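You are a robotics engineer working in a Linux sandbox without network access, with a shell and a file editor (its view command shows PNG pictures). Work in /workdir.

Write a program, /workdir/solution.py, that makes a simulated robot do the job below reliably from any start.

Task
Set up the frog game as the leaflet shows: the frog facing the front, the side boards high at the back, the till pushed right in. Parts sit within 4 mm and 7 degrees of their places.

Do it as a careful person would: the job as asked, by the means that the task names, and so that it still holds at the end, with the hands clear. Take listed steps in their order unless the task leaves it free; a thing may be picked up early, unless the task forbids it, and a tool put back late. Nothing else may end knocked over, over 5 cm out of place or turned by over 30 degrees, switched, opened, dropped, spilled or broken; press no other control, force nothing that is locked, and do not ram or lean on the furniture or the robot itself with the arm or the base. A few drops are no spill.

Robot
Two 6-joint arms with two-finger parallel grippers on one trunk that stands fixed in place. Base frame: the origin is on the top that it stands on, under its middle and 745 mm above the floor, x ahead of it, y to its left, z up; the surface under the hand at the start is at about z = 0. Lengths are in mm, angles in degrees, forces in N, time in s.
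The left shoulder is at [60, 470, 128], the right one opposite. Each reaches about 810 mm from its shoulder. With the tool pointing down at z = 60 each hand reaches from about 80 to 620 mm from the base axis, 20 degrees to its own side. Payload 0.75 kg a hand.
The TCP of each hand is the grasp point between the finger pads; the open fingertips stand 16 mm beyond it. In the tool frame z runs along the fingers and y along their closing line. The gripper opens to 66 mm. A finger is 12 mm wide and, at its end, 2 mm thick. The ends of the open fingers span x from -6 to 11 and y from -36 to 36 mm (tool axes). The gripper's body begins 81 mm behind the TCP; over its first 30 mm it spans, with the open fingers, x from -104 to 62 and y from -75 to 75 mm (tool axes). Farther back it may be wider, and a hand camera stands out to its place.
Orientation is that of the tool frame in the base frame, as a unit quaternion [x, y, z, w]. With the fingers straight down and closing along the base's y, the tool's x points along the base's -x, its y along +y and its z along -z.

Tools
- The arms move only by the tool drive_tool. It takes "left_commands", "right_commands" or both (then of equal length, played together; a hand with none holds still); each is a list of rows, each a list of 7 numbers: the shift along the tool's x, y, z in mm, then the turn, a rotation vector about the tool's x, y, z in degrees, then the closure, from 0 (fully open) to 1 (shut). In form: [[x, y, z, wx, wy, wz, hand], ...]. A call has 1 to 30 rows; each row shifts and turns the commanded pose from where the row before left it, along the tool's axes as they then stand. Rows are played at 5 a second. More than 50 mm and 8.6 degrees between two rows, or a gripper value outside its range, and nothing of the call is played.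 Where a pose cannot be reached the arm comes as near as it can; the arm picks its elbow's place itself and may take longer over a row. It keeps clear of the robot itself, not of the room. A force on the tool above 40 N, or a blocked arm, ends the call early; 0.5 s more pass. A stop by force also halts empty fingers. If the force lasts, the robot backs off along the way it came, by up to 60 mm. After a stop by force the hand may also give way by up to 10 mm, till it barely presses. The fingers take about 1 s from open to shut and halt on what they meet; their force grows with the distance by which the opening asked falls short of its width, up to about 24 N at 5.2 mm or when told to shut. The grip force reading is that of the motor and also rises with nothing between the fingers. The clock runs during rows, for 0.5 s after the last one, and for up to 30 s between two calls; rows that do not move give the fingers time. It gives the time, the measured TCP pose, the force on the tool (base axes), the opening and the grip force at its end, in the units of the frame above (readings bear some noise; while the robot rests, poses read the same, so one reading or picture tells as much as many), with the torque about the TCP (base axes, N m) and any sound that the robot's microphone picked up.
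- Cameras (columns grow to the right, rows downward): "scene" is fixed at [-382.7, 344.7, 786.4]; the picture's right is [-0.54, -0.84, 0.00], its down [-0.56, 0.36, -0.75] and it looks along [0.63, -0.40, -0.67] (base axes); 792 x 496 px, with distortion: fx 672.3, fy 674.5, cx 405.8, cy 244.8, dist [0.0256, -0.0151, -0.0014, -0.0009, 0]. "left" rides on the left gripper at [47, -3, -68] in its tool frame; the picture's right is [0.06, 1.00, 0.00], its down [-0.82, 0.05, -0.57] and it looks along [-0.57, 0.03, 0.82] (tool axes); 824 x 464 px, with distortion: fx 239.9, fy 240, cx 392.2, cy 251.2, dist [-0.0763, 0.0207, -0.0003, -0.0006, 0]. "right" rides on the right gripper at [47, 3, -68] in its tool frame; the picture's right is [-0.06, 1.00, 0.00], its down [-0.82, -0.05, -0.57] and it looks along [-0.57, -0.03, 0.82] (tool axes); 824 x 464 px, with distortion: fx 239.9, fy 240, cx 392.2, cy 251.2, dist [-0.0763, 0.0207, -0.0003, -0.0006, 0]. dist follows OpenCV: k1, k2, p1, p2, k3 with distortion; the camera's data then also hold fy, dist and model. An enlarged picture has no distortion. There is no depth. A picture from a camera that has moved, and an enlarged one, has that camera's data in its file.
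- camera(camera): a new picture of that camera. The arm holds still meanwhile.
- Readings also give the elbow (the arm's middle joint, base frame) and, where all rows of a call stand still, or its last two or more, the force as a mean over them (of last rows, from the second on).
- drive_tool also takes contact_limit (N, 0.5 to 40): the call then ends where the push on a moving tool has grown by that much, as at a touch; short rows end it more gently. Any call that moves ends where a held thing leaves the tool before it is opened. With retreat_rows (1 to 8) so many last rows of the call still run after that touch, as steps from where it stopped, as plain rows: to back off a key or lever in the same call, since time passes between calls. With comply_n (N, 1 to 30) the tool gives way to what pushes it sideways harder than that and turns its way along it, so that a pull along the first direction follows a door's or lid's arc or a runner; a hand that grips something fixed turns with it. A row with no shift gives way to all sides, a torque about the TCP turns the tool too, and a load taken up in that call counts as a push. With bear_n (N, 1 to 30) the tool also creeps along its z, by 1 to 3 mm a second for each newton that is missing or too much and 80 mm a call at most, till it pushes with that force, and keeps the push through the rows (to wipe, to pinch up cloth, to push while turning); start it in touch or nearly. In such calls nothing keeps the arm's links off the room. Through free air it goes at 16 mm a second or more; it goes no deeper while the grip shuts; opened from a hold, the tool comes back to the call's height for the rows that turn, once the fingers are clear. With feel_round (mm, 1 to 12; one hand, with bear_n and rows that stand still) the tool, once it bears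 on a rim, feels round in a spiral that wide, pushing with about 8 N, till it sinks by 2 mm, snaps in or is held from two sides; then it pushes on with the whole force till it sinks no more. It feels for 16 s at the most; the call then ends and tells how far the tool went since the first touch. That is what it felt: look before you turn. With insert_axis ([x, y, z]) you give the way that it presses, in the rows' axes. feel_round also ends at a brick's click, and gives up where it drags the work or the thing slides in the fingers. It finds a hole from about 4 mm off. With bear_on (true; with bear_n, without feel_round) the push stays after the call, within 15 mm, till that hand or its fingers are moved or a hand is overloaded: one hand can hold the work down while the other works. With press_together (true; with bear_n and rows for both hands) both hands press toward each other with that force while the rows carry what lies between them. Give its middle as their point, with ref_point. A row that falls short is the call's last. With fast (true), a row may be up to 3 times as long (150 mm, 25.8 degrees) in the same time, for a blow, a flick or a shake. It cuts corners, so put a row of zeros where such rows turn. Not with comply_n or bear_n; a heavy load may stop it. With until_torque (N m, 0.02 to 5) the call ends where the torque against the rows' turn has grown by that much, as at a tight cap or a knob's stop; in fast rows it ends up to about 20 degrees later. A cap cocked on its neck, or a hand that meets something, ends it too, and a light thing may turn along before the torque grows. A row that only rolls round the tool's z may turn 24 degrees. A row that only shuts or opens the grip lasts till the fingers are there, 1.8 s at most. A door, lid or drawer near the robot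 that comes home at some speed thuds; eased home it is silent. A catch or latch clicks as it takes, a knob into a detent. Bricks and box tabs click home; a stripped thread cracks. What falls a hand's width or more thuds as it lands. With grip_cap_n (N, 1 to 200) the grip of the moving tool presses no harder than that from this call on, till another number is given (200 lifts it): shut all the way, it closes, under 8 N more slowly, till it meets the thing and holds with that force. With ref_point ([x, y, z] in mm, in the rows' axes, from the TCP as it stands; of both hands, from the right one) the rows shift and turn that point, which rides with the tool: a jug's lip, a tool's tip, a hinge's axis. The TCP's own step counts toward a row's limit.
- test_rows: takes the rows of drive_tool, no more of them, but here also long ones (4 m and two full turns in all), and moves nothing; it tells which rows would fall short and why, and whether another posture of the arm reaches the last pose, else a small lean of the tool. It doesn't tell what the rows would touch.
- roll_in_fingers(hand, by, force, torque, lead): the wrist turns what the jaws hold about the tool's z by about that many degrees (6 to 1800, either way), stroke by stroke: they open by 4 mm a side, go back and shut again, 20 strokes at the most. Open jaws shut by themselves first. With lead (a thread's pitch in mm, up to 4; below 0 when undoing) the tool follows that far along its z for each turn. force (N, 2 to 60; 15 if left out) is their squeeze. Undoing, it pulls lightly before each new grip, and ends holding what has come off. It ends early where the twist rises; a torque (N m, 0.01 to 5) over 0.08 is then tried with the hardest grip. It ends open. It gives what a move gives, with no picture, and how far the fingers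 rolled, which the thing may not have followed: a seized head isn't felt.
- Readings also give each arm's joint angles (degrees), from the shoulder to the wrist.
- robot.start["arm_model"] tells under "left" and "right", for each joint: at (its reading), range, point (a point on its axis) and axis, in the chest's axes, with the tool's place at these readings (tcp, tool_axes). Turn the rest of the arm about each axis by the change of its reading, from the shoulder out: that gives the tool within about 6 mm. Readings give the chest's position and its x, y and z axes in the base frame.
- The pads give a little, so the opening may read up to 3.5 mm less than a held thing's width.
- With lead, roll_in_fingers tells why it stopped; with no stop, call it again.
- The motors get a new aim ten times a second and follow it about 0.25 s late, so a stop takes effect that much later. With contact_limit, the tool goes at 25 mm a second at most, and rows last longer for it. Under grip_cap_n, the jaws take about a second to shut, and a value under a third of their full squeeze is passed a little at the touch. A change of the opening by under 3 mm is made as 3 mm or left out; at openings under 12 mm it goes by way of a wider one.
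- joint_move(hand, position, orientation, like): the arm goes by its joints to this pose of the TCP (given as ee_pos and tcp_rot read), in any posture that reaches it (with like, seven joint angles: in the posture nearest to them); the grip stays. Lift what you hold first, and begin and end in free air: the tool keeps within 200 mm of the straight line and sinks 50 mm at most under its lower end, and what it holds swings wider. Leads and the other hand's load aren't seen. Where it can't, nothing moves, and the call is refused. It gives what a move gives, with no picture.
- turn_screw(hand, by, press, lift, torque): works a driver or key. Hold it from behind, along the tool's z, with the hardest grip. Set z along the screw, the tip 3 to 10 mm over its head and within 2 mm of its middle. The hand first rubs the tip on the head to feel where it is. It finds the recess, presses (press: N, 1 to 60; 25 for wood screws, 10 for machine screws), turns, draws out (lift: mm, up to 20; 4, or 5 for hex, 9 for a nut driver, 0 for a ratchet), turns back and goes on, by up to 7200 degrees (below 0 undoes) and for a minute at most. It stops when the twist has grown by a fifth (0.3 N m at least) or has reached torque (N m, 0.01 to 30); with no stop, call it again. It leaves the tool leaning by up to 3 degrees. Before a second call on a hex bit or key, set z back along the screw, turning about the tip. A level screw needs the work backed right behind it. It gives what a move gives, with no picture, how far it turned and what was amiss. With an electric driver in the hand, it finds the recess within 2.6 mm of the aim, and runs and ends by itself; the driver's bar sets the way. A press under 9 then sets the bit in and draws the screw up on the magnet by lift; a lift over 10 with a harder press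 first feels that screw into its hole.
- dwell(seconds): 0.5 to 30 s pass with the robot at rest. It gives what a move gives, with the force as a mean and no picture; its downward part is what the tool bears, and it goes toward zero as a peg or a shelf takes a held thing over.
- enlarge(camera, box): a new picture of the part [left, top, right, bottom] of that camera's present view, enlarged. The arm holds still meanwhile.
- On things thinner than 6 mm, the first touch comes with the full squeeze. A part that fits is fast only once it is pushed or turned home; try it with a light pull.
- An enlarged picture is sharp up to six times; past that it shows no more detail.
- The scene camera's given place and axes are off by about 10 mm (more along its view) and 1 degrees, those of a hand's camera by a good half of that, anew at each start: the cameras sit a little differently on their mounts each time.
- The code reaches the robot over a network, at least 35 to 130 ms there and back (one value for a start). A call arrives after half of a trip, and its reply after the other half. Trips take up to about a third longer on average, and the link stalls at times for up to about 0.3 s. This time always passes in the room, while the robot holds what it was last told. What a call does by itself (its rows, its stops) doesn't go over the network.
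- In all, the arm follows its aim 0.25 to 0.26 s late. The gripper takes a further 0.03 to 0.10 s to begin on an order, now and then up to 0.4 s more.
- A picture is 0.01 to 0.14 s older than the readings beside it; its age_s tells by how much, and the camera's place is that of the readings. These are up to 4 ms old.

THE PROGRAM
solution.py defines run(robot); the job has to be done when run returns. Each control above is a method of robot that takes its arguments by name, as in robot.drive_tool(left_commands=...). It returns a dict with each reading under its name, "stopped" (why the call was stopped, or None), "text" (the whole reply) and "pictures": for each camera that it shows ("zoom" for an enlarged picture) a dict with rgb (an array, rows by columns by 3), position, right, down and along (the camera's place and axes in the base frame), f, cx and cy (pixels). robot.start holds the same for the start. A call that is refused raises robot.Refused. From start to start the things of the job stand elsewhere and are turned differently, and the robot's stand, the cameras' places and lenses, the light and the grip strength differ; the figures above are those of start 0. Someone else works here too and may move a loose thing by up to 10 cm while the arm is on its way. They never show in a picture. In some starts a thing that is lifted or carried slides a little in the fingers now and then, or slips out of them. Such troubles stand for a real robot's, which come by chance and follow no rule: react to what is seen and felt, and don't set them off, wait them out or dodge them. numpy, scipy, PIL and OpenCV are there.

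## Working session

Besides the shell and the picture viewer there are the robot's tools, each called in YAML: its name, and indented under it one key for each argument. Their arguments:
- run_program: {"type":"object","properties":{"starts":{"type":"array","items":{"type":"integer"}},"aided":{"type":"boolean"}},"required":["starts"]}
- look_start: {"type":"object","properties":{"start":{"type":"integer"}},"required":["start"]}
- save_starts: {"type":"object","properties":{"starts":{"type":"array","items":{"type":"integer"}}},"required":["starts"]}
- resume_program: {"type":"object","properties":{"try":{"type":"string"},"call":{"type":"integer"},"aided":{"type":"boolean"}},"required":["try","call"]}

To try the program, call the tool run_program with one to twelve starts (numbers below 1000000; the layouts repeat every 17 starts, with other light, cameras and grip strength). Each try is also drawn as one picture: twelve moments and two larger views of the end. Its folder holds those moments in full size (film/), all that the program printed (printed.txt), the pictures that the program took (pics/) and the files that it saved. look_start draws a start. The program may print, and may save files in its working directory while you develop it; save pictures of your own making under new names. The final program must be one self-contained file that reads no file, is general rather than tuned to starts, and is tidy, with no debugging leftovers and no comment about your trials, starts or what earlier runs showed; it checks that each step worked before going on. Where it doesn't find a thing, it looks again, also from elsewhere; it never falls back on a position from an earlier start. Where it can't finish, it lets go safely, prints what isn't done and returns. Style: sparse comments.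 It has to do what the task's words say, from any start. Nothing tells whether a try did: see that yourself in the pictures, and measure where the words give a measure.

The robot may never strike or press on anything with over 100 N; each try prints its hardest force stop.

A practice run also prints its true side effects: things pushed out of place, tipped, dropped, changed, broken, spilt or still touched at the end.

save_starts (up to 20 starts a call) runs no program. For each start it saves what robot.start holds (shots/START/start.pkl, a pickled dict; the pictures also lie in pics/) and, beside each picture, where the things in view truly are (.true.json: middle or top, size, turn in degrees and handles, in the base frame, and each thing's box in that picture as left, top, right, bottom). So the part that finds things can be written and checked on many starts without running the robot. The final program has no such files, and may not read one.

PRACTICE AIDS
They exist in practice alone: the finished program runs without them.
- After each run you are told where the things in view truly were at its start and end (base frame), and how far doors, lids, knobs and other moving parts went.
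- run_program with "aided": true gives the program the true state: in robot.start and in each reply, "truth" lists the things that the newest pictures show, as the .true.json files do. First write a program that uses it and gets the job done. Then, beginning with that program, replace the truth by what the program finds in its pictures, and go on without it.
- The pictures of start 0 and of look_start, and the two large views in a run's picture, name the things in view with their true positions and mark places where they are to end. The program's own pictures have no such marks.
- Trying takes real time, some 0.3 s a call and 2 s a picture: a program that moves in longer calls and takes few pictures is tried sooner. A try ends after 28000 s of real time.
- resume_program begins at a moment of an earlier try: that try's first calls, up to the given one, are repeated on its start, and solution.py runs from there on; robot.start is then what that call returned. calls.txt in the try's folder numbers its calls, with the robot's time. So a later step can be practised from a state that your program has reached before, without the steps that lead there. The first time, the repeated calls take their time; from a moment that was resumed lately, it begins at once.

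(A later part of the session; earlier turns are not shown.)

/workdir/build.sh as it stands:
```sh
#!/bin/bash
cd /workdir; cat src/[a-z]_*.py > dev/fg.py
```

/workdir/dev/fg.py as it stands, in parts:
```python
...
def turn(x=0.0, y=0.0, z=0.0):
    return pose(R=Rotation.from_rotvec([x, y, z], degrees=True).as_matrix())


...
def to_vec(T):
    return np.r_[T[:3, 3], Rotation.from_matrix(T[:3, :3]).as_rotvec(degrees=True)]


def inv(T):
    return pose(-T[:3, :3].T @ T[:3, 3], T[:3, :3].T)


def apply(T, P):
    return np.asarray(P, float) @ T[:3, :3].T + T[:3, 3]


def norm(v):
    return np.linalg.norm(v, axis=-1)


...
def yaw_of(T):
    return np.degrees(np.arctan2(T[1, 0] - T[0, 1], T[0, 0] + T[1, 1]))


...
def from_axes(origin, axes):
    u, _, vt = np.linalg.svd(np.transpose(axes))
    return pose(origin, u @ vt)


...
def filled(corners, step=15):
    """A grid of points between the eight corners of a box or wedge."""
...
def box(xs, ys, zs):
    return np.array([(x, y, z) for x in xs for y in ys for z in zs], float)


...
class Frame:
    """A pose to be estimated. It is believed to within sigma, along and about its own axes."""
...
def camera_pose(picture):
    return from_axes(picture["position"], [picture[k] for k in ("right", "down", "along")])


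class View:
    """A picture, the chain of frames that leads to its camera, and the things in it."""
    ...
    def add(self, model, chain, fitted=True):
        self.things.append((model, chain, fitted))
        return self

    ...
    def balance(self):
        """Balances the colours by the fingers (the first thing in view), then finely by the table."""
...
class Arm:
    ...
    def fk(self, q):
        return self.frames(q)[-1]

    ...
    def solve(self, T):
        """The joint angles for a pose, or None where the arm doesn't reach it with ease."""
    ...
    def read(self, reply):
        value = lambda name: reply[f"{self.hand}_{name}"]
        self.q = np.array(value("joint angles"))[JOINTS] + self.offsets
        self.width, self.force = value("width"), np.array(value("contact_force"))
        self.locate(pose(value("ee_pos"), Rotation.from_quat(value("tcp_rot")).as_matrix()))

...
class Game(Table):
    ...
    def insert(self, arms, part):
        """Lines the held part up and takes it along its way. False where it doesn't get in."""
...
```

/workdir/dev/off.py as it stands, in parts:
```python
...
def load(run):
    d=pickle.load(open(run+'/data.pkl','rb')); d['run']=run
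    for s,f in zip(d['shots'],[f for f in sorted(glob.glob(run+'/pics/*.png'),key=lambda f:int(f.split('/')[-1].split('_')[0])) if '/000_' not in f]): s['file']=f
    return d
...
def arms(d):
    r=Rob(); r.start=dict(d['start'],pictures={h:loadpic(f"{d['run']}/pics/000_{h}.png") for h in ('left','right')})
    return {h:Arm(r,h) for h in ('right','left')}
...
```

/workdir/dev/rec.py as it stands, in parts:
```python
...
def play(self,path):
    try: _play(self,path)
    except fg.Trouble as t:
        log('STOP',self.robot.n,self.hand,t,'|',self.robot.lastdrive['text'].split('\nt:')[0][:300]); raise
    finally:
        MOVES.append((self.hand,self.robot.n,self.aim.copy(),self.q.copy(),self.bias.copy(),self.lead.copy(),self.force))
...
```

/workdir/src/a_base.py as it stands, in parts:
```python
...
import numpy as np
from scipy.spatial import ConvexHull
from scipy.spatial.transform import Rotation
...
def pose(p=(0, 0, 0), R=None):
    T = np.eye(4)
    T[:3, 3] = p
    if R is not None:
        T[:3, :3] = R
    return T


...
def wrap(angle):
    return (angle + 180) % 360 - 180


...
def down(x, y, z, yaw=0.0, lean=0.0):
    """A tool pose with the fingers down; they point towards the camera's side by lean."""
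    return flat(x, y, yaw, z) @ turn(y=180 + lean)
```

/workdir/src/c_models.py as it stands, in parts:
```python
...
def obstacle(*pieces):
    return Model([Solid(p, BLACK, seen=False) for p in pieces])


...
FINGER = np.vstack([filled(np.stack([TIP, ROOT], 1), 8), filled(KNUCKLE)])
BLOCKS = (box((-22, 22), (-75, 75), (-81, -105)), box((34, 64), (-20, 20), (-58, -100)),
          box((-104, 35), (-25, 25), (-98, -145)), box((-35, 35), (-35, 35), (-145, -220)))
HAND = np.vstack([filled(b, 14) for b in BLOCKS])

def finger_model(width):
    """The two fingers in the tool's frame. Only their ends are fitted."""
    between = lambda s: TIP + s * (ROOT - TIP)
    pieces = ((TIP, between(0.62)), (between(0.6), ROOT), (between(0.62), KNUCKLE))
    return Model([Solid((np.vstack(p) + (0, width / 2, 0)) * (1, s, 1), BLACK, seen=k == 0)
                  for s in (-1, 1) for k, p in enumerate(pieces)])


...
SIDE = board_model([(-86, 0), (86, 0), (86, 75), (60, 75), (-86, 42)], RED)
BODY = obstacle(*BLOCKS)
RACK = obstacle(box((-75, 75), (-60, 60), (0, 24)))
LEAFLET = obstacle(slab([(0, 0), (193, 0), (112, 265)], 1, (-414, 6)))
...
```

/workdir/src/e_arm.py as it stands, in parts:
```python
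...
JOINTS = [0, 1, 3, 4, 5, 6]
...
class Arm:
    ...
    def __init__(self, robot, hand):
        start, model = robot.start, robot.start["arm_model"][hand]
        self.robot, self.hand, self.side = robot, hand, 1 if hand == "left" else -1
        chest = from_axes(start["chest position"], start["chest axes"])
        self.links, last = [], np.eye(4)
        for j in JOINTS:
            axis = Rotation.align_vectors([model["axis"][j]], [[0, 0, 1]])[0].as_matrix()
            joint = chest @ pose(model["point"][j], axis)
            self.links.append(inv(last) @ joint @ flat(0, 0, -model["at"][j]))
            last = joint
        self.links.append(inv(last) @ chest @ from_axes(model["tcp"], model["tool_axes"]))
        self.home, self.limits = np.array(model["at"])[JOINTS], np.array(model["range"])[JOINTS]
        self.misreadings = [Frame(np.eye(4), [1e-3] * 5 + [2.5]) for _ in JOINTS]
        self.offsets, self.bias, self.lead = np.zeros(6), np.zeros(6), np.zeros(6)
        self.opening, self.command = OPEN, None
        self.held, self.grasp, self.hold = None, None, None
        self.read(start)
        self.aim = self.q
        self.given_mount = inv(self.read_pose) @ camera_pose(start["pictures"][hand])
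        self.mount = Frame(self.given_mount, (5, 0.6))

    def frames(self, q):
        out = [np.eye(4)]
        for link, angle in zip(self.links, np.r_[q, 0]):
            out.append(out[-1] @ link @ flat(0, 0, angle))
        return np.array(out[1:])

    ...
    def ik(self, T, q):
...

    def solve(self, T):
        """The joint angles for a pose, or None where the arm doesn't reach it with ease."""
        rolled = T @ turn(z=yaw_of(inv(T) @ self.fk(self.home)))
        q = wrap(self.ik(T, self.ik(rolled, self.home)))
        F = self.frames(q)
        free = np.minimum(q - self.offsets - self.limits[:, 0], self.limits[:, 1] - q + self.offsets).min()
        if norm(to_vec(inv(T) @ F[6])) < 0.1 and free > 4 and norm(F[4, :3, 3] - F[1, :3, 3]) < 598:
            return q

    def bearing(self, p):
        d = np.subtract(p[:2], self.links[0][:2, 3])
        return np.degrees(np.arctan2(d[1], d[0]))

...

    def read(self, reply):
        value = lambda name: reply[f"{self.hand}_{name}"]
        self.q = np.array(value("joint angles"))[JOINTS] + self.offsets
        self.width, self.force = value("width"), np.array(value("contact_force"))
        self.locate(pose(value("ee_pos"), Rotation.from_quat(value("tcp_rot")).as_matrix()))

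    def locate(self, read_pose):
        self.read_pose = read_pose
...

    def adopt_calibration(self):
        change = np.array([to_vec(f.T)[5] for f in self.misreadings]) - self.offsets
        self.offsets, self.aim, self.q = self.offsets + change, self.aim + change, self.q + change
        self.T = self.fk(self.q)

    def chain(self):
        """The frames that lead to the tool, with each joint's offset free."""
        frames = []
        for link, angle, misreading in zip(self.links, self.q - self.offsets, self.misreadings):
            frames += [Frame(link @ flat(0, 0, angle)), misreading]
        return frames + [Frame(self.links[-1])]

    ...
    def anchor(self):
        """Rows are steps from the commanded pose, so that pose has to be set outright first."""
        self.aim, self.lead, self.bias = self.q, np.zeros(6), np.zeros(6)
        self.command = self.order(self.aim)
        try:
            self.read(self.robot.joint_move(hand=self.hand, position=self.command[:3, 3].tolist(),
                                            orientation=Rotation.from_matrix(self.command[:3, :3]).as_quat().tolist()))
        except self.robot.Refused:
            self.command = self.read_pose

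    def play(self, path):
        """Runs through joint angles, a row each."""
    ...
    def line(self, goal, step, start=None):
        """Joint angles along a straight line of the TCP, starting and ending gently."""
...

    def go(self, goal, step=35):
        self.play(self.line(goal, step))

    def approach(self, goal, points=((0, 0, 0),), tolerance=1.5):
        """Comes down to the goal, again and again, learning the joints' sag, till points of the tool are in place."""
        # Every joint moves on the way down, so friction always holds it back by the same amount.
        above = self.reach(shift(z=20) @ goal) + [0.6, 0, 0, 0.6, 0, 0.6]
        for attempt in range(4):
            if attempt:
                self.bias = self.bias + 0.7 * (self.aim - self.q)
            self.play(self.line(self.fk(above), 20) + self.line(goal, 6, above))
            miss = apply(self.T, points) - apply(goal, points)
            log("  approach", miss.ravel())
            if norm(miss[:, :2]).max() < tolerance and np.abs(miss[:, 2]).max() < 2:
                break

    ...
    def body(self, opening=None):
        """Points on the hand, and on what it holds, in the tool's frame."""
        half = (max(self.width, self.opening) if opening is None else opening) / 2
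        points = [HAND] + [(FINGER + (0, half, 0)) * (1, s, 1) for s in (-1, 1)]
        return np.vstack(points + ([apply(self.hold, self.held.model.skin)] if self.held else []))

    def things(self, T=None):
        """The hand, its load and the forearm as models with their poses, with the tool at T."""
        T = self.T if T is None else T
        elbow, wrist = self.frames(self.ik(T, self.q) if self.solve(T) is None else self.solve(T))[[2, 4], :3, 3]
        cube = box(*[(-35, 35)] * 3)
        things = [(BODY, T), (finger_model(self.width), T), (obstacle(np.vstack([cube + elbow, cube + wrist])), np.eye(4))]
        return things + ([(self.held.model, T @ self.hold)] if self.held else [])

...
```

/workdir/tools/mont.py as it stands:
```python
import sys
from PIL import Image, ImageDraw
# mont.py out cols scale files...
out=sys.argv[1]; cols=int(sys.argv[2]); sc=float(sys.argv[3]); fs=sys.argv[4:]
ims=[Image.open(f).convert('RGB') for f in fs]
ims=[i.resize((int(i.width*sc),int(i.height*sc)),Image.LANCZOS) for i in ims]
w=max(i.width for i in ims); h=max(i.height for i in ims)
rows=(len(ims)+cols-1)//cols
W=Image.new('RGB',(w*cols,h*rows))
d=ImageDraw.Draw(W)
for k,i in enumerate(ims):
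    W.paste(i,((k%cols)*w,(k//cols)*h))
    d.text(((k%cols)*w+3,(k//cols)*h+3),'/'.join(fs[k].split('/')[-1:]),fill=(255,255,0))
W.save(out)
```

View /workdir/runs/020_start252/film.png

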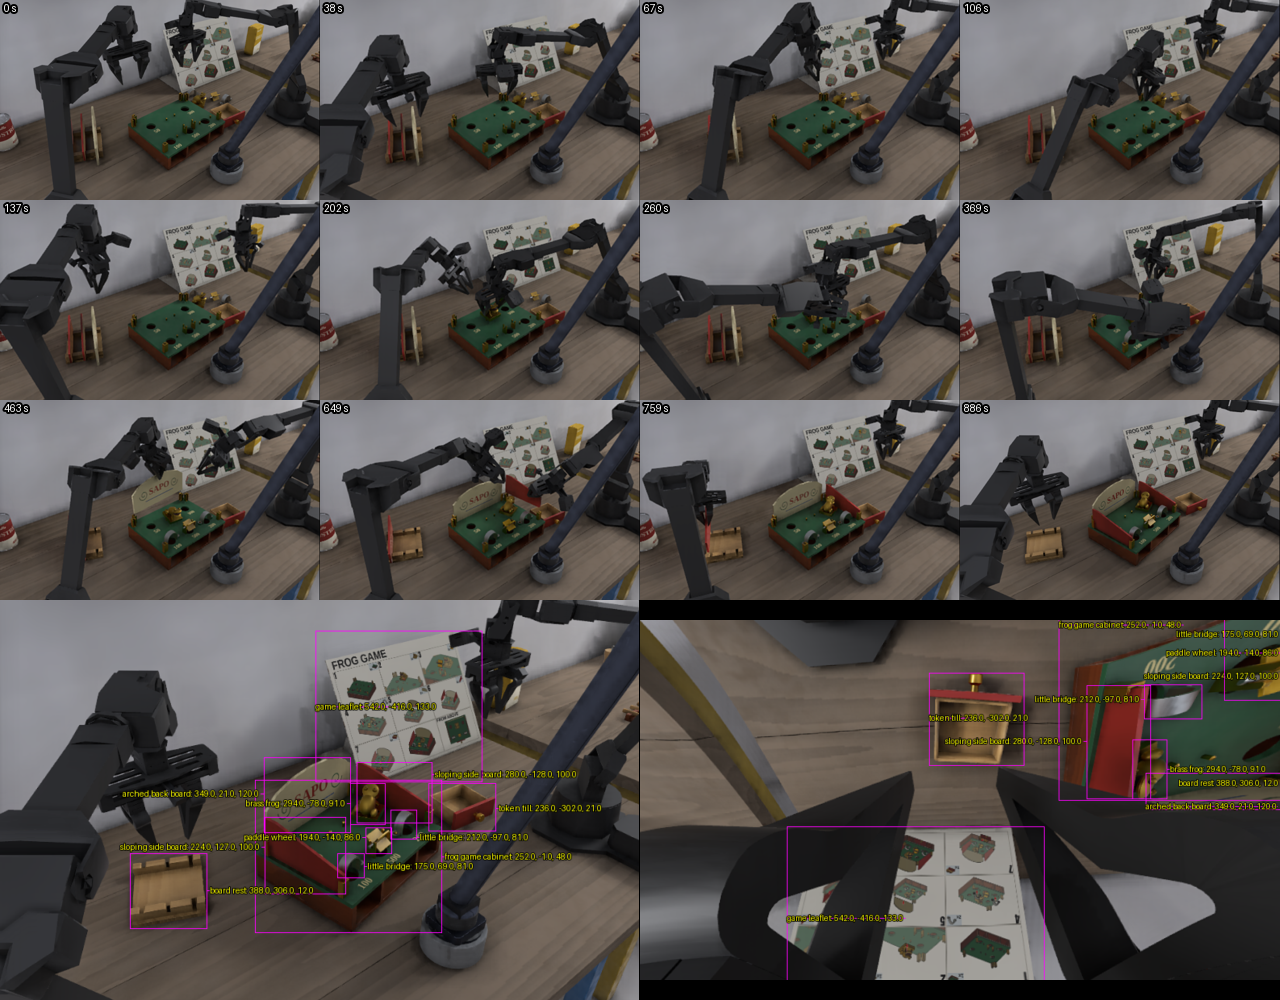

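```bash
cd /workdir; python - <<'E'
s=open('dev/rec.py').read()
s=s.replace("self.robot.lastdrive['text'].split('\\nt:')[0][:300])","' '.join(l for l in self.robot.lastdrive['text'].split('\\n') if not l.startswith(('left_','right_','chest')))[:300])")
open('dev/rec.py','w').write(s)
E
grep -v '^left_\|^righ\|^left h' runs/020_start288/log.txt | sed -n '/===== frog/,/===== left bridge/p' | cut -c1-200; sed -n 56,66p runs/020_start288/calls.txt | cut -c1-200; ls runs/020_start288 runs/020_start288/film
```

```text
===== frog
plan frog 2.67 [ 0.  0. 90.] 54
  travel right [ 389. -244.   84.] z 223.95 room 34.56
refit frog 0.86 [ 1.34 -0.23  0.16 -0.01  0.01  0.1 ]
   [ 57 refit ] t 148.5
  approach [ 0.96  0.44 -0.46]
refit frog 0.78 [-0.18 -0.28  0.18 -0.01 -0.03 -0.19]
   [ 59 refit ] t 151.2
grasp off [-1.16 -0.84  0.11 -0.05 -0.13  0.47] width 53.6
STOP 63 right the right arm was stopped: stopped in row 6 (right hand): the held thing left the tool; the commanded pose is now the measured one | t: 158.2
TROUBLE the right arm was stopped: stopped in row 6 (right hand): the held thing left the tool; the commanded pose is now the measured one
  travel right [ 230. -340.  240.] z 117.38 room 44.5
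  travel left [230. 340. 240.] z 332.15 room 60.0
===== paddle wheel
plan paddle wheel 9.61 [ 0.  0. 90.] 58
  travel right [ 257. -450.   86.] z 240.0 room 34.35
refit paddle wheel 0.84 [ 2.72  1.   -0.25 -0.04 -0.    0.4 ]
   [ 72 refit ] t 188.4
  approach [ 1.3  -1.08 -0.01]
  approach [-0.76  0.55  0.36]
refit paddle wheel 0.84 [-0.04 -0.02 -0.01 -0.01 -0.01 -0.03]
   [ 75 refit ] t 194.2
grasp off [-0.09  0.24 -0.07  0.13  0.28  0.15] width 56.8
STOP 79 right the right arm was stopped: stopped in row 8 (right hand): the held thing left the tool; the commanded pose is now the measured one | t: 202.1
TROUBLE the right arm was stopped: stopped in row 8 (right hand): the held thing left the tool; the commanded pose is now the measured one
  travel right [ 230. -340.  240.] z 120.28 room 45.05
  travel left [230. 340. 240.] z 288.92 room 60.0
===== left bridge
56 148.5 s drive_tool
57 148.6 s camera
58 151.2 s drive_tool
59 151.3 s camera
60 153.7 s drive_tool
61 156.1 s drive_tool
62 158.2 s drive_tool
63 159.0 s joint_move
64 161.6 s drive_tool
65 163.6 s drive_tool
66 170.2 s drive_tool
runs/020_start288:
calls.txt
data.pkl
film
film.png
log.txt
pics
printed.txt
solution.py
v

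runs/020_start288/film:
00_0s.png
01_27s.png
02_55s.png
03_86s.png
04_113s.png
05_145s.png
06_183s.png
07_230s.png
08_292s.png
09_390s.png
10_500s.png
11_596s.png
```

```bash
cd /workdir; r=runs/020_start252; python tools/mont.py /tmp/a.png 2 1 $r/v/069_sight.jpg $r/v/070_sight.jpg $r/v/074_sight.jpg $r/v/075_sight.jpg; sed -n 70,82p $r/calls.txt | cut -c1-200
```

```text
70 190.0 s camera
71 193.0 s drive_tool
72 195.6 s drive_tool
73 198.2 s drive_tool
74 198.3 s camera
75 198.4 s camera
76 201.6 s drive_tool
77 203.6 s drive_tool
78 204.4 s joint_move
79 206.6 s drive_tool
80 208.6 s drive_tool
81 215.3 s drive_tool
82 218.8 s drive_tool
```

View /tmp/a.png

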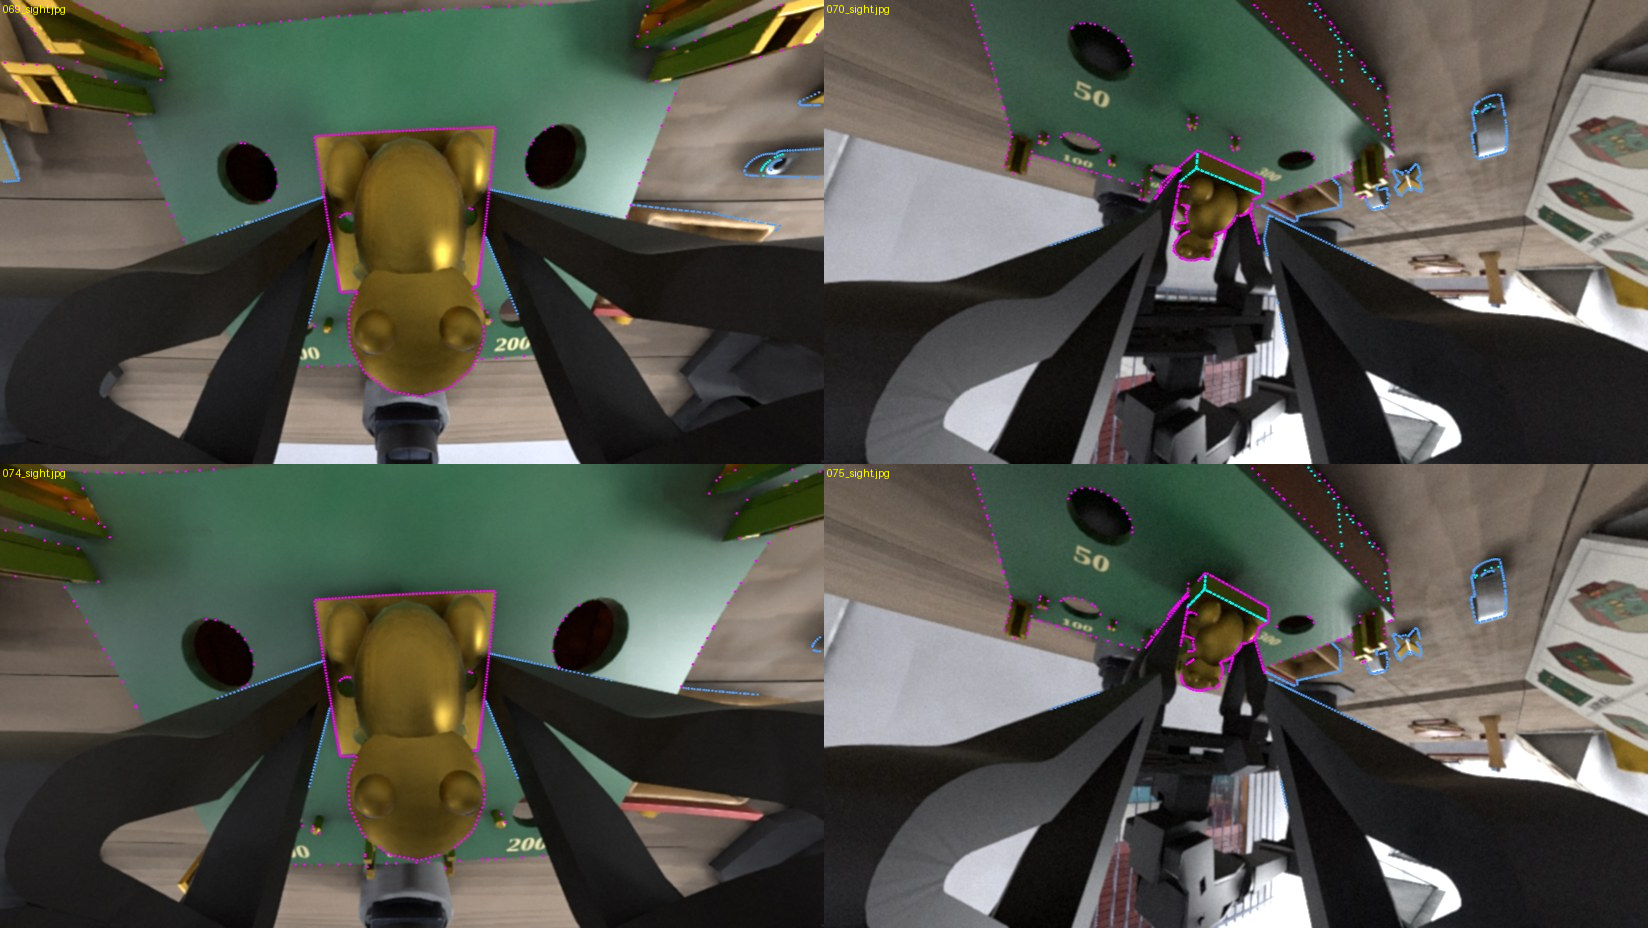

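```bash
cd /workdir; cat > /tmp/x2.py <<'E'
import sys; sys.path.insert(0,'/workdir/dev')
from off import *
for run in sys.argv[1:]:
    d=load(run); A=arms(d)
    for h in A: A[h].offsets=d['offsets'][h]
    rows=[]
    for s in d['shots']:
        if s['n']<50: continue
        m=[m for m in d['moves'] if m[0]==s['hand'] and m[1]<s['n']][-1]
        a=A[s['hand']]; dq=s['q']+a.offsets-m[3]
        dp=s['T'][:3,3]-a.fk(m[3])[:3,3]
        rows.append((s['n'],s['n']-m[1],s['hand'],dq,dp))
    big=[r for r in rows if norm(r[4])>0.7]
    print(run,len(rows),len(big))
    for r in big[:14]: print(*r)
E
python /tmp/x2.py runs/020_start252 runs/020_start234; cat runs/020_start252/pics/074_right.json | head -c 700
```

```text
runs/020_start252 141 115
54 1 left [-0.03 -0.11  0.07  0.07  0.06  0.02] [-0.55  0.38  0.22]
57 1 left [-0.14  0.09 -0.16 -0.02  0.1  -0.16] [0.84 0.39 0.3 ]
60 1 right [-0.26  0.31 -0.5   0.09  0.3  -0.19] [2.25 0.07 0.37]
62 1 right [-0.36  0.23 -0.47  0.26  0.26 -0.6 ] [ 2.46 -0.1   0.63]
69 1 right [-0.35  0.03 -0.11  0.17  0.   -0.3 ] [ 2.49 -0.66  0.24]
70 3 left [-0.06 -0.06 -0.01 -0.04  0.09 -0.07] [0.25 0.59 0.48]
74 1 right [-0.34  0.01 -0.08  0.11 -0.01 -0.42] [ 2.61 -0.75  0.27]
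75 8 left [-0.07  0.02 -0.11 -0.04  0.12 -0.09] [0.52 0.52 0.29]
97 3 left [ 0.01 -0.09  0.27  0.04 -0.11 -0.08] [-0.33  0.9  -1.17]
103 9 left [ 0.01 -0.02  0.36 -0.01 -0.13 -0.08] [-0.24  1.13 -2.21]
106 12 left [ 0.01  0.    0.38 -0.03 -0.14 -0.06] [-0.25  1.13 -2.42]
109 15 left [ 0.01  0.01  0.39 -0.03 -0.15 -0.06] [-0.25  1.13 -2.54]
112 18 left [ 0.02  0.02  0.39 -0.04 -0.15 -0.06] [-0.25  1.14 -2.65]
116 22 left [-0.02  0.07  0.37 -0.04 -0.19 -0.1 ] [-0.06  0.92 -2.75]
runs/020_start234 106 78
50 1 left [-0.11 -0.04  0.05 -0.   -0.22 -0.13] [ 0.77  0.11 -0.04]
61 3 left [-0.    0.1   0.17 -0.24 -0.08  0.25] [ 0.18  0.36 -1.47]
66 8 left [ 0.02  0.11  0.26 -0.21 -0.06  0.26] [-0.02  0.8  -2.23]
69 11 left [ 0.02  0.13  0.27 -0.22 -0.07  0.27] [-0.03  0.81 -2.45]
72 14 left [ 0.01  0.14  0.27 -0.2  -0.07  0.26] [-0.03  0.81 -2.58]
76 18 left [ 0.03  0.21  0.29 -0.22 -0.1   0.29] [-0.15  0.71 -3.15]
87 3 left [ 0.01 -0.19  0.06  0.03  0.07 -0.01] [0.07 0.65 0.76]
93 9 left [-0.02 -0.33  0.01  0.07  0.09 -0.08] [0.28 0.72 2.03]
96 12 left [-0.02 -0.35 -0.01  0.08  0.1  -0.1 ] [0.28 0.71 2.26]
99 15 left [-0.02 -0.38  0.    0.08  0.1  -0.09] [0.28 0.81 2.38]
102 18 left [-0.   -0.4  -0.02  0.09  0.13 -0.09] [0.17 0.8  2.6 ]
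106 22 left [ 0.06 -0.41  0.04  0.05  0.09  0.02] [-0.26  0.88  2.4 ]
109 1 right [ 0.08 -0.2   0.11 -0.1   0.15  0.05] [-1.08  0.02  0.41]
111 1 right [-0.04 -0.18  0.18  0.06  0.12 -0.04] [-1.39 -0.08  0.08]cat: runs/020_start252/pics/074_right.json: No such file or directory
```

```bash
cd /workdir; cat > /tmp/x2.py <<'E'
import sys; sys.path.insert(0,'/workdir/dev')
from off import *
for run in sys.argv[1:]:
    d=load(run); A=arms(d)
    for h in A: A[h].offsets=d['offsets'][h]
    for h in A:
      rows=[]
      for s in d['shots']:
        if s['n']<47 or s['hand']!=h: continue
        m=[m for m in d['moves'] if m[0]==s['hand'] and m[1]<s['n']][-1]
        if s['n']-m[1]>1: continue
        a=A[s['hand']]; Tm=a.fk(m[3])
        rows.append(np.r_[s['n'],s['T'][:3,3]-Tm[:3,3],to_vec(inv(Tm)@s['T']),yaw_of(Tm@turn(y=180))])
      rows=np.array(rows); print(run,h,len(rows),'mean',rows.mean(0)[1:-1],'sd',rows.std(0)[1:-1])
      if '252' in run and h=='right': print(rows[::3])
E
python /tmp/x2.py runs/020_start*; ls runs/020_start252/pics | head -5; cat runs/020_start252/pics/000_right.json | head -c 900
```

```text
runs/020_start234 right 43 mean [-0.77 -0.2   0.35 -0.19  0.7  -0.25 -0.08 -0.01  0.04] sd [0.56 0.41 0.29 0.49 0.65 0.26 0.08 0.07 0.04]
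runs/020_start234 left 19 mean [ 0.25 -0.21 -0.03  0.34  0.17  0.05 -0.08 -0.02  0.01] sd [0.39 0.4  0.14 0.28 0.43 0.17 0.08 0.1  0.04]
runs/020_start252 right 53 mean [ 1.21 -0.8   0.35  1.67  0.13  0.14  0.03 -0.07  0.01] sd [1.17 0.69 0.48 0.87 0.74 0.43 0.05 0.06 0.06]
[[  48.      1.99    1.01    0.24    1.5     1.67    0.03   -0.04   -0.13    0.09 -104.67]
 [  60.      2.25    0.07    0.37    1.92    1.25   -0.04    0.     -0.11    0.12 -144.75]
 [  74.      2.61   -0.75    0.27    2.58    0.87    0.19    0.05   -0.07   -0.05 -177.49]
 [  96.      0.06    0.09   -0.21   -0.06    0.09    0.21   -0.08   -0.1     0.      2.72]
 [ 108.     -0.42   -0.07   -0.09    0.43   -0.05    0.09   -0.05    0.04   -0.03    2.48]
 [ 119.      0.71   -1.48   -0.26    1.54   -0.62   -0.     -0.01   -0.03    0.09   93.2 ]
 [ 135.      0.84   -1.59   -0.16    1.64   -0.75   -0.1     0.01   -0.11    0.03   93.08]
 [ 150.      0.68   -1.72   -0.1     1.74   -0.6    -0.2     0.1    -0.07   -0.     92.78]
 [ 160.      0.73   -1.6     0.1     1.49   -0.88   -0.36    0.06   -0.05    0.04   84.85]
 [ 172.      0.87   -1.64   -0.14    1.68   -0.78   -0.18    0.01   -0.07   -0.02   93.14]
 [ 182.      0.49   -1.64   -0.01    1.65   -0.4    -0.26    0.05   -0.07    0.09   93.16]
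 [ 284.      2.31   -0.72    0.97    2.36    0.82    0.74    0.03   -0.13   -0.01 -177.57]
 [ 297.      2.23   -0.92    1.08    2.41    0.97    0.49    0.11   -0.14    0.05 -178.29]
 [ 309.      2.64   -0.61    1.2     2.8     0.68    0.68   -0.03    0.01    0.04 -178.02]
 [ 323.      2.61   -0.62    0.91    2.62    0.71    0.8    -0.04    0.      0.04 -177.92]
 [ 335.      2.35   -0.61    0.78    2.35    0.69    0.69    0.01   -0.05    0.07 -178.03]
 [ 393.      0.6    -1.91    0.07    1.84   -0.79   -0.07    0.04   -0.02    0.06   84.17]
 [ 411.     -0.64   -0.34    0.15    0.68   -0.23   -0.14    0.03   -0.16    0.06    9.38]]
runs/020_start252 left 30 mean [ 0.31  0.42  0.16 -0.4  -0.28 -0.24 -0.03 -0.03  0.02] sd [0.32 0.41 0.18 0.38 0.34 0.21 0.05 0.07 0.06]
runs/020_start270 right 33 mean [ 0.02  0.64  0.07 -0.39 -0.03 -0.06 -0.   -0.12 -0.09] sd [0.36 0.54 0.21 0.67 0.48 0.21 0.06 0.08 0.05]
runs/020_start270 left 25 mean [-0.25 -0.48  0.21 -0.49 -0.27 -0.16  0.08 -0.07 -0.  ] sd [0.28 0.38 0.14 0.31 0.36 0.12 0.08 0.07 0.04]
runs/020_start288 right 27 mean [ 0.96  0.42  0.15 -0.12 -1.01 -0.13 -0.09  0.01  0.05] sd [0.42 0.41 0.17 0.48 0.43 0.17 0.05 0.05 0.04]
runs/020_start288 left 17 mean [-0.31 -0.16  0.   -0.52 -0.16  0.1  -0.04 -0.02  0.1 ] sd [0.36 0.44 0.23 0.32 0.26 0.14 0.05 0.05 0.05]
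000_left.json
000_left.png
000_right.json
000_right.png
000_scene.json
{"position": [286.5, -116.6, 304.5], "right": [0.0563, 0.9984, -0.0142], "down": [0.8231, -0.0383, 0.5666], "along": [0.5651, -0.0436, -0.8239], "f": 239.9, "cx": 392.2, "cy": 251.2, "fy": 240.0, "dist": [-0.0763, 0.0207, -0.0003, -0.0006, 0], "model": "radial", "age_s": 0.093}
```

```bash
cd /workdir; cat > /tmp/x3.py <<'E'
import sys; sys.path.insert(0,'/workdir/dev')
from off import *
for run in sys.argv[1:]:
    d=load(run); A=arms(d)
    for h,a in A.items():
      a.offsets=d['offsets'][h]; st=d['start']
      M=[];y=[]
      for s in d['shots']:
        if s['n']<47 or s['hand']!=h: continue
        m=[m for m in d['moves'] if m[0]==s['hand'] and m[1]<s['n']][-1]
        if s['n']-m[1]>1: continue
        Tm=a.fk(m[3]); M.append(np.c_[np.eye(3),Tm[:3,:3]]); y.append(s['T'][:3,3]-Tm[:3,3])
      M=np.vstack(M); y=np.concatenate(y); x=np.linalg.solve(M.T@M+0.01*np.eye(6),M.T@y)
      chest=from_axes(st["chest position"], st["chest axes"])
      print(run[-3:],h,'base',x[:3],'tool',x[3:],'res',(y-M@x).std().round(2),'| model tcp - ee',apply(chest,st['arm_model'][h]['tcp'])-st[h+'_ee_pos'])
print(st['arm_model']['right'],st['chest position'])
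E
python /tmp/x3.py runs/020_start*
```

```text
234 right base [-0.64 -0.66  0.48] tool [-0.57  0.6   0.27] res 0.16 | model tcp - ee [-0.05 -0.03 -0.1 ]
234 left base [ 0.29 -0.44 -0.09] tool [ 0.55  0.13 -0.08] res 0.15 | model tcp - ee [ 0.05 -0.03  0.  ]
252 right base [ 1.09 -0.38  0.66] tool [1.34 0.41 0.56] res 0.15 | model tcp - ee [ 0.35 -0.13  0.1 ]
252 left base [ 0.03  0.54 -0.13] tool [-0.16 -0.51 -0.32] res 0.18 | model tcp - ee [-0.04 -0.03 -0.2 ]
270 right base [-0.49  1.06  0.24] tool [-0.22 -0.87  0.17] res 0.17 | model tcp - ee [0.06 0.09 0.  ]
270 left base [-0.54 -0.19  0.31] tool [-0.59  0.1   0.14] res 0.13 | model tcp - ee [-0.05 -0.03  0.1 ]
288 right base [0.48 0.76 1.05] tool [ 0.42 -0.67  0.93] res 0.14 | model tcp - ee [0.24 0.17 0.  ]
288 left base [-0.39  0.08  0.18] tool [-0.59 -0.04  0.26] res 0.12 | model tcp - ee [0.04 0.26 0.1 ]
{'at': [50.88, 10.62, 0.0, 74.93, 0.05, 95.45, 50.66], 'range': [[-175.0, 175.0], [-104.0, 70.0], [0.0, 0.0], [2.0, 178.0], [-175.0, 175.0], [-105.0, 126.0], [-175.0, 175.0]], 'point': [[60.0, -470.0, -48.0], [60.0, -470.0, 0.0], [60.0, -470.0, 0.0], [131.8, -381.7, 283.9], [257.6, -227.0, 299.4], [320.5, -149.7, 307.2], [319.3, -151.0, 202.5]], 'axis': [[0.0, 0.0, 1.0], [-0.7758, 0.631, 0.0], [0.0, 0.0, 0.0], [-0.7758, 0.631, 0.0], [0.6291, 0.7734, 0.0776], [-0.7758, 0.6309, 0.0008], [-0.0116, -0.0129, -0.9998]], 'slides': [False, False, False, False, False, False, False], 'tcp': [318.3, -152.3, 107.5], 'tool_axes': [[-0.9999, -0.003, 0.0108], [-0.0032, 0.9999, -0.0129], [-0.0108, -0.0129, -0.9999]]} [0.1, 0.2, 128.0]
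```

```bash
cd /workdir; for s in 234 270 288; do echo "## $s"; grep -v '^left_\|^righ\|^left h\|^   \[\|approach' runs/020_start$s/log.txt | sed -n '/===== right side/,/===== left side/p' | cut -c1-170 | tail -n +5; done; echo; grep -v '^left_\|^righ\|^left h\|^   \[\|approach' runs/020_start270/log.txt | sed -n '/===== left bridge/,/===== right bridge/p' | cut -c1-170 | tail -n 8; grep -h released runs/020_*/log.txt
```

```text
## 234
refit right side board 0.96 [ 0.19 -0.26 -0.03 -0.    0.    0.  ]
grasp off [ 1.55 -1.76  0.56  0.06  0.04 -0.4 ] width 5.0
meeting 5.5 [440.  50.  60.] 90.0
  watch right -62.37 80 -10
  travel right [327. -38. 237.] z 255.11 room 43.22
  travel left [440. 119. 123.] z 282.0 room 25.02
sight [(0.76, 181), (0.98, 436), (0.66, 83)] cab [-0.77 -1.25  0.74 -0.23  0.05 -0.12] slip [-0.32 -0.05 -1.22  0.06 -0.21 -0.01] [0.34 0.06 0.33 0.08 0.32 0.09]
sight [(0.69, 186), (0.97, 433), (0.65, 84)] cab [ 0.07  0.08  0.1   0.03 -0.03 -0.03] slip [-0.17 -0.02 -0.23 -0.01  0.06  0.  ] [0.37 0.06 0.37 0.08 0.33 0.09]
plan right side board 24.45 [  46.59    0.   -173.87] 6
  travel right [438.  11. 165.] z 236.6 room 25.89
grasp off [-4.24 -1.34  6.54  0.5  -0.5  -0.05] width 5.0
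  watch left -88.84 -20 -45
  travel left [227. -15. 232.] z 222.22 room 27.88
  travel right [ 173. -138.  190.] z 164.6 room -4.02
sight [(0.02, 125), (0.88, 416), (0.4, 30)] cab [ 0.08  0.5  -0.35  0.2  -0.04  0.16] slip [-0.9   0.05 -1.93  0.71 11.1   0.6 ] [0.69 0.07 0.36 0.1  0.28 0.08]
TROUBLE the cabinet is not where it was
  travel right [ 230. -340.  240.] z 247.21 room 57.91
  travel left [230. 340. 240.] z 284.7 room 60.0
===== left side board
## 270
refit right side board 0.84 [-0.77 -0.11  0.03  0.15 -0.    0.01]
grasp off [-0.03 -2.63 -0.52  0.05  0.12  0.13] width 4.8
meeting 13.29 [400.   0. 120.] 110.0
  watch right -98.75 20 -45
  travel right [298. -65. 246.] z 254.55 room 53.67
  travel left [377.  63. 183.] z 161.51 room 14.51
sight [(0.92, 173), (0.97, 344), (0.28, 46)] cab [ 0.16 -0.63  0.39 -0.12 -0.14  0.12] slip [-1.41 -0.19  0.11  0.69  0.26  0.27] [0.45 0.09 0.32 0.37 0.25 0.18]
sight [(0.85, 178), (0.97, 343), (0.36, 45)] cab [-0.11  0.02 -0.27  0.04  0.   -0.08] slip [ 0.18 -0.1  -0.08  0.37 -0.02  0.2 ] [0.43 0.09 0.31 0.36 0.25 0.18]
plan right side board 24.29 [  46.59    0.   -173.87] 6
  travel right [408. -27. 220.] z 245.66 room 27.98
grasp off [-0.18  0.08  1.17  0.07 -0.06  0.01] width 4.8
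  watch left -85.72 -20 -45
  travel left [253. -21. 233.] z 263.14 room 33.02
  travel right [ 203. -152.  184.] z 180.09 room -2.73
STOP 266 right the right arm was stopped: stopped in row 22 (right hand): the arm was blocked; the commanded pose is now the measured one | t: 585.0
TROUBLE the right arm was stopped: stopped in row 22 (right hand): the arm was blocked; the commanded pose is now the measured one
  travel right [ 230. -340.  240.] z 242.0 room 59.53
  travel left [230. 340. 240.] z 281.31 room 60.0
===== left side board
## 288
refit right side board 0.94 [ 0.57  0.07 -0.02 -0.02  0.   -0.02]
grasp off [-0.15 -0.15  0.21  0.25  0.14  0.  ] width 4.8
meeting 3.0 [440.   0.  60.] 90.0
  watch right -49.44 60 -10
  travel right [356. -48. 237.] z 253.67 room 40.94
  travel left [440.  68. 123.] z 202.12 room 18.39
sight [(0.82, 283), (0.85, 383), (0.61, 46)] cab [-3.63 -4.15  1.35 -0.32 -0.14  0.21] slip [ 4.82 -0.08  0.08 -0.04 -1.04 -0.11] [0.79 0.06 0.61 0.11 0.35 0.09]
sight [(0.72, 257), (0.82, 370), (0.64, 47)] cab [-0.2  -0.18 -0.66  0.03 -0.11  0.27] slip [ 3.93 -0.07  1.56 -0.14  0.78 -0.08] [0.88 0.07 0.66 0.11 0.38 0.11]
plan right side board 25.39 [  46.59    0.   -173.87] 6
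  travel right [440. -42. 161.] z 236.6 room 33.71
grasp off [-0.39 -0.37  1.96  0.01 -0.01  0.16] width 4.8
  watch left -93.98 -20 -45
  travel left [232. -72. 231.] z 222.17 room 27.8
  travel right [ 173. -194.  184.] z 200.78 room -6.57
STOP 209 right the right arm was stopped: stopped in row 30 (right hand): the arm was blocked; the commanded pose is now the measured one | t: 480.9
TROUBLE the right arm was stopped: stopped in row 30 (right hand): the arm was blocked; the commanded pose is now the measured one
  travel right [ 230. -340.  240.] z 270.16 room 50.1
  travel left [230. 340. 240.] z 281.0 room 60.0
===== left side board

  watch left 25.29 -100 -45
  travel left [226.  55. 176.] z 198.23 room 15.74
  travel right [137.  56. 145.] z 162.75 room -4.99
STOP 134 right the right arm was stopped: stopped in row 22 (right hand): the arm was blocked (hand on the other arm); the commanded pose is now the measured one | t: 283
TROUBLE the right arm was stopped: stopped in row 22 (right hand): the arm was blocked (hand on the other arm); the commanded pose is now the measured one
  travel right [ 230. -340.  240.] z 291.0 room 32.62
  travel left [230. 340. 240.] z 225.46 room 60.0
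===== right bridge
released [-1.14 -0.19  0.86 -1.14  0.03  0.78]
released [ 0.04  0.76 -0.12  0.02  0.82  1.29]
released [ 0.27  0.88 -0.16  0.26  0.08 -0.1 ]
released [-0.27 -1.17 -0.86 -0.27 -0.62 -0.17]
released [ 0.66 -0.07  1.25  0.66 -0.43  0.8 ]
released [ 0.46  0.02  1.03  0.46 -0.1   0.51]
released [-0.42  0.24 -0.27 -0.42  0.33  0.08]
released [-0.58 -0.04 -0.03 -0.59  0.46 -0.59]
released [ 0.77  0.35 -0.12  0.77  0.18  1.16]
released [ 0.43 -0.74  0.85  0.43 -0.76  0.63]
released [ 0.31  0.27 -0.05  0.31  0.29  0.27]
released [ 0.31 -0.59  0.19  0.31 -0.7  -0.17]
released [ 0.78 -0.54 -1.01  0.77 -0.17 -0.04]
released [ 1.06  0.08  0.44  1.06 -0.68  1.06]
released [ 0.71 -0.51 -0.34  0.71 -0.21  0.03]
released [ 0.16 -0.46 -0.58  0.15 -0.37 -0.25]
released [-0.74 -0.23  2.71 -0.75  1.11  1.26]
```

View /workdir/runs/020_start234/film.png

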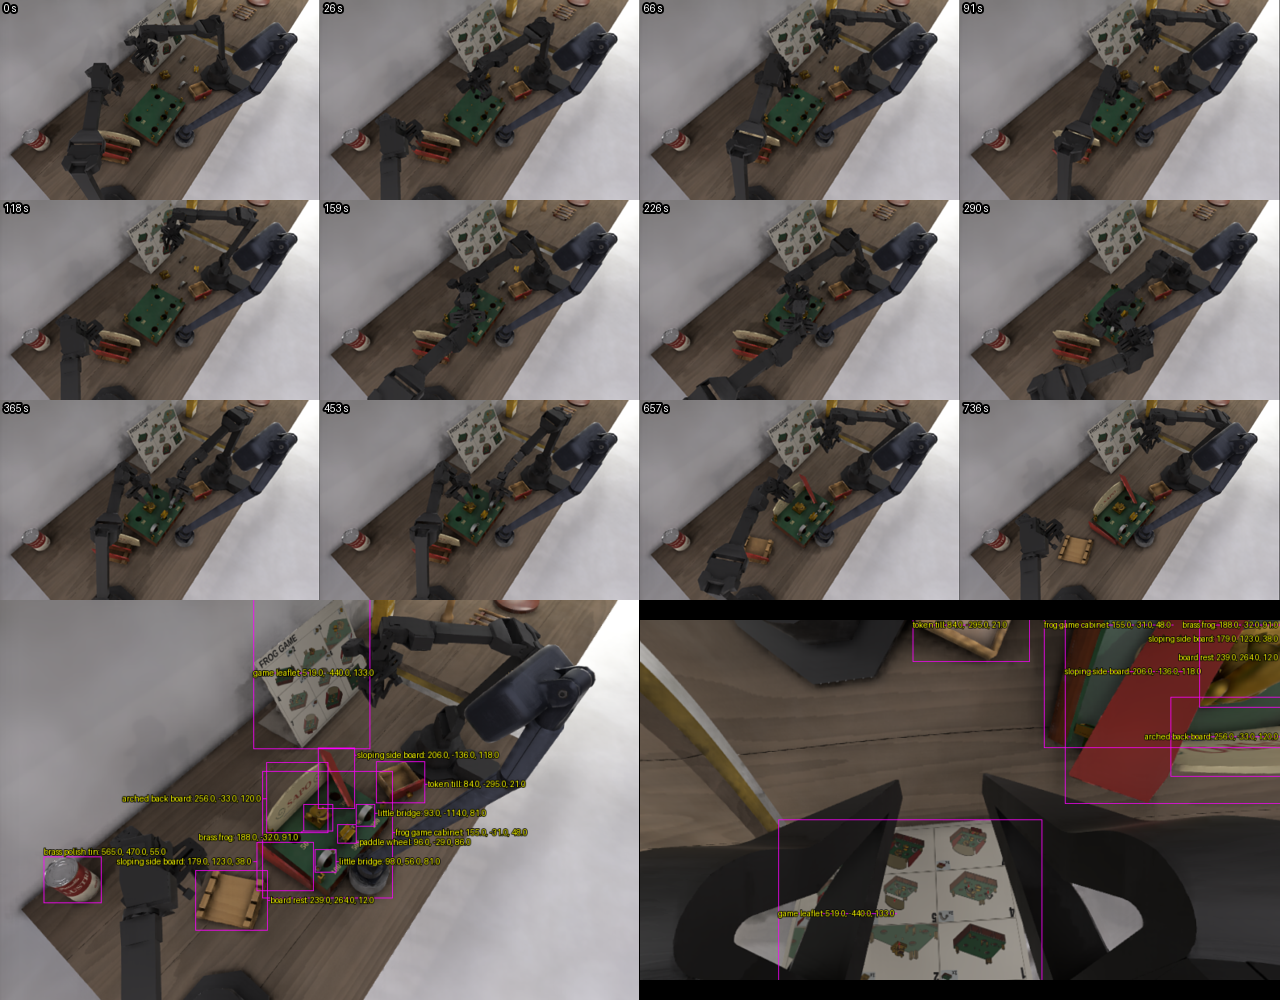

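```bash
cd /workdir; python - <<'E'
import re
def sub(path,old,new,count=1):
    s=open(path).read(); assert old in s,(path,old); open(path,'w').write(s.replace(old,new,count))
def between(path,a,b,new):
    s=open(path).read(); i=s.index(a); j=s.index(b,i) if b else len(s); open(path,'w').write(s[:i]+new+s[j:])

sub('src/a_base.py','from scipy.spatial import ConvexHull','from scipy.sparse.csgraph import dijkstra\nfrom scipy.spatial import ConvexHull')
sub('src/c_models.py','BODY = obstacle(*BLOCKS)','BODY, FOREARM = obstacle(*BLOCKS), obstacle(TUBE)')
sub('src/c_models.py','HAND = np.vstack([filled(b, 14) for b in BLOCKS])','TUBE = box((-35, 35), (-35, 35), (-235, 130))\nHAND, SLEEVE = np.vstack([filled(b, 14) for b in BLOCKS]), filled(TUBE, 36)')
sub('src/c_models.py','RACK = obstacle(','TABLE = obstacle(box((-900, 900), (-900, 900), (-200, 0)))\nRACK = obstacle(')

A='src/e_arm.py'
sub(A,'''        self.given_mount = inv(self.read_pose) @ camera_pose(start["pictures"][hand])
        self.mount = Frame(self.given_mount, (5, 0.6))''','''        self.mount = Frame(inv(self.T) @ camera_pose(start["pictures"][hand]), (5, 0.6))''')
between(A,'    def solve(self','    def bearing','''    def solve(self, T, q=None):
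        """The joint angles for a pose, or None where the arm doesn't reach it with ease."""
        if q is None:
            q = self.ik(T @ turn(z=yaw_of(inv(T) @ self.fk(self.home))), self.home)
        q = wrap(self.ik(T, q))
        F = self.frames(q)
        free = np.minimum(q - self.offsets - self.limits[:, 0], self.limits[:, 1] - q + self.offsets).min()
        stretched = norm(F[4, :3, 3] - F[1, :3, 3]) > 598
        cramped = norm(F[[4, 6], :2, 3] - F[0, :2, 3]).min() < 110
        if norm(to_vec(inv(T) @ F[6])) < 0.1 and free > 4 and q[4] > 15 and not stretched and not cramped:
            return q

''')
between(A,'    def read(self','    def adopt_cal','''    def read(self, reply):
        value = lambda name: reply[f"{self.hand}_{name}"]
        tool = pose(value("ee_pos"), Rotation.from_quat(value("tcp_rot")).as_matrix())
        self.q = self.ik(tool, np.array(value("joint angles"))[JOINTS]) + self.offsets
        self.T, self.width, self.force = self.fk(self.q), value("width"), np.array(value("contact_force"))

''')
sub(A,'self.command = self.read_pose','self.command = self.fk(self.q - self.offsets)')
between(A,'    def go(self','    def approach','''    def sweep(self, a, b, step):
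        """Joint angles straight from a to b, starting and ending gently."""
        n = int(1.5 * max(norm(self.fk(a)[:3, 3] - self.fk(b)[:3, 3]), 5 * np.abs(b - a).max()) / step) + 1
        return [a + s * (b - a) for s in 0.5 - 0.5 * np.cos(np.pi * np.arange(1, n + 1) / n)]

    def go(self, goal, step=35):
        self.play(self.line(goal, step))

''')
between(A,'    def things(self',None,'''    def points(self, q, body):
        """The body's points and the forearm's, in the base frame."""
        F = self.frames(q)
        return np.vstack([apply(F[6], body), apply(F[3], SLEEVE)])

    def things(self, q=None):
        """The hand, the forearm and the load as models with their poses."""
        F = self.frames(self.q if q is None else q)
        things = [(BODY, F[6]), (finger_model(round(self.width)), F[6]), (FOREARM, F[3])]
        return things + ([(self.held.model, F[6] @ self.hold)] if self.held else [])

    def look(self):
        self.read(self.robot.dwell(seconds=0.5))
        picture = self.robot.camera(camera=self.hand)["pictures"][self.hand]
        view = View(picture, [Frame(self.T, (0.7, 0.15)), Frame(self.mount.T)])
        view.add(finger_model(self.width), view.chain[:1], fitted=False)
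        view.balance()
        return view


''')
E
grep -n "def finger_model" -A8 src/c_models.py | head -3; cat > /tmp/x4.py <<'E'
import sys; sys.path.insert(0,'/workdir/dev')
from off import *
import time
d=load('/workdir/runs/020_start234'); A=arms(d); a=A['right']
F=a.frames(a.q); print([apply(inv(F[3]),F[k,:3,3]) for k in (1,2,4,6)], len(HAND),len(FINGER),len(SLEEVE),len(a.body()))
t=time.time()
for _ in range(20): a.solve(down(300,-200,100,50,20))
print((time.time()-t)/20); t=time.time()
for _ in range(20): a.frames(a.q)
print((time.time()-t)/20); t=time.time()
for _ in range(20): finger_model(20.)
print((time.time()-t)/20)
E
./build.sh; python /tmp/x4.py
```

```text
120:def finger_model(width):
121-    """The two fingers in the tool's frame. Only their ends are fitted."""
122-    between = lambda s: TIP + s * (ROOT - TIP)
[array([ 146.57,  190.58, -389.1 ]), array([  -0.05,   -0.04, -200.01]), array([-0.04,  0.  , 99.98]), array([120.49, 156.11,  68.42])] 878 380 108 1638
0.001696169376373291
4.919767379760742e-05
0.0020521879196166992
```

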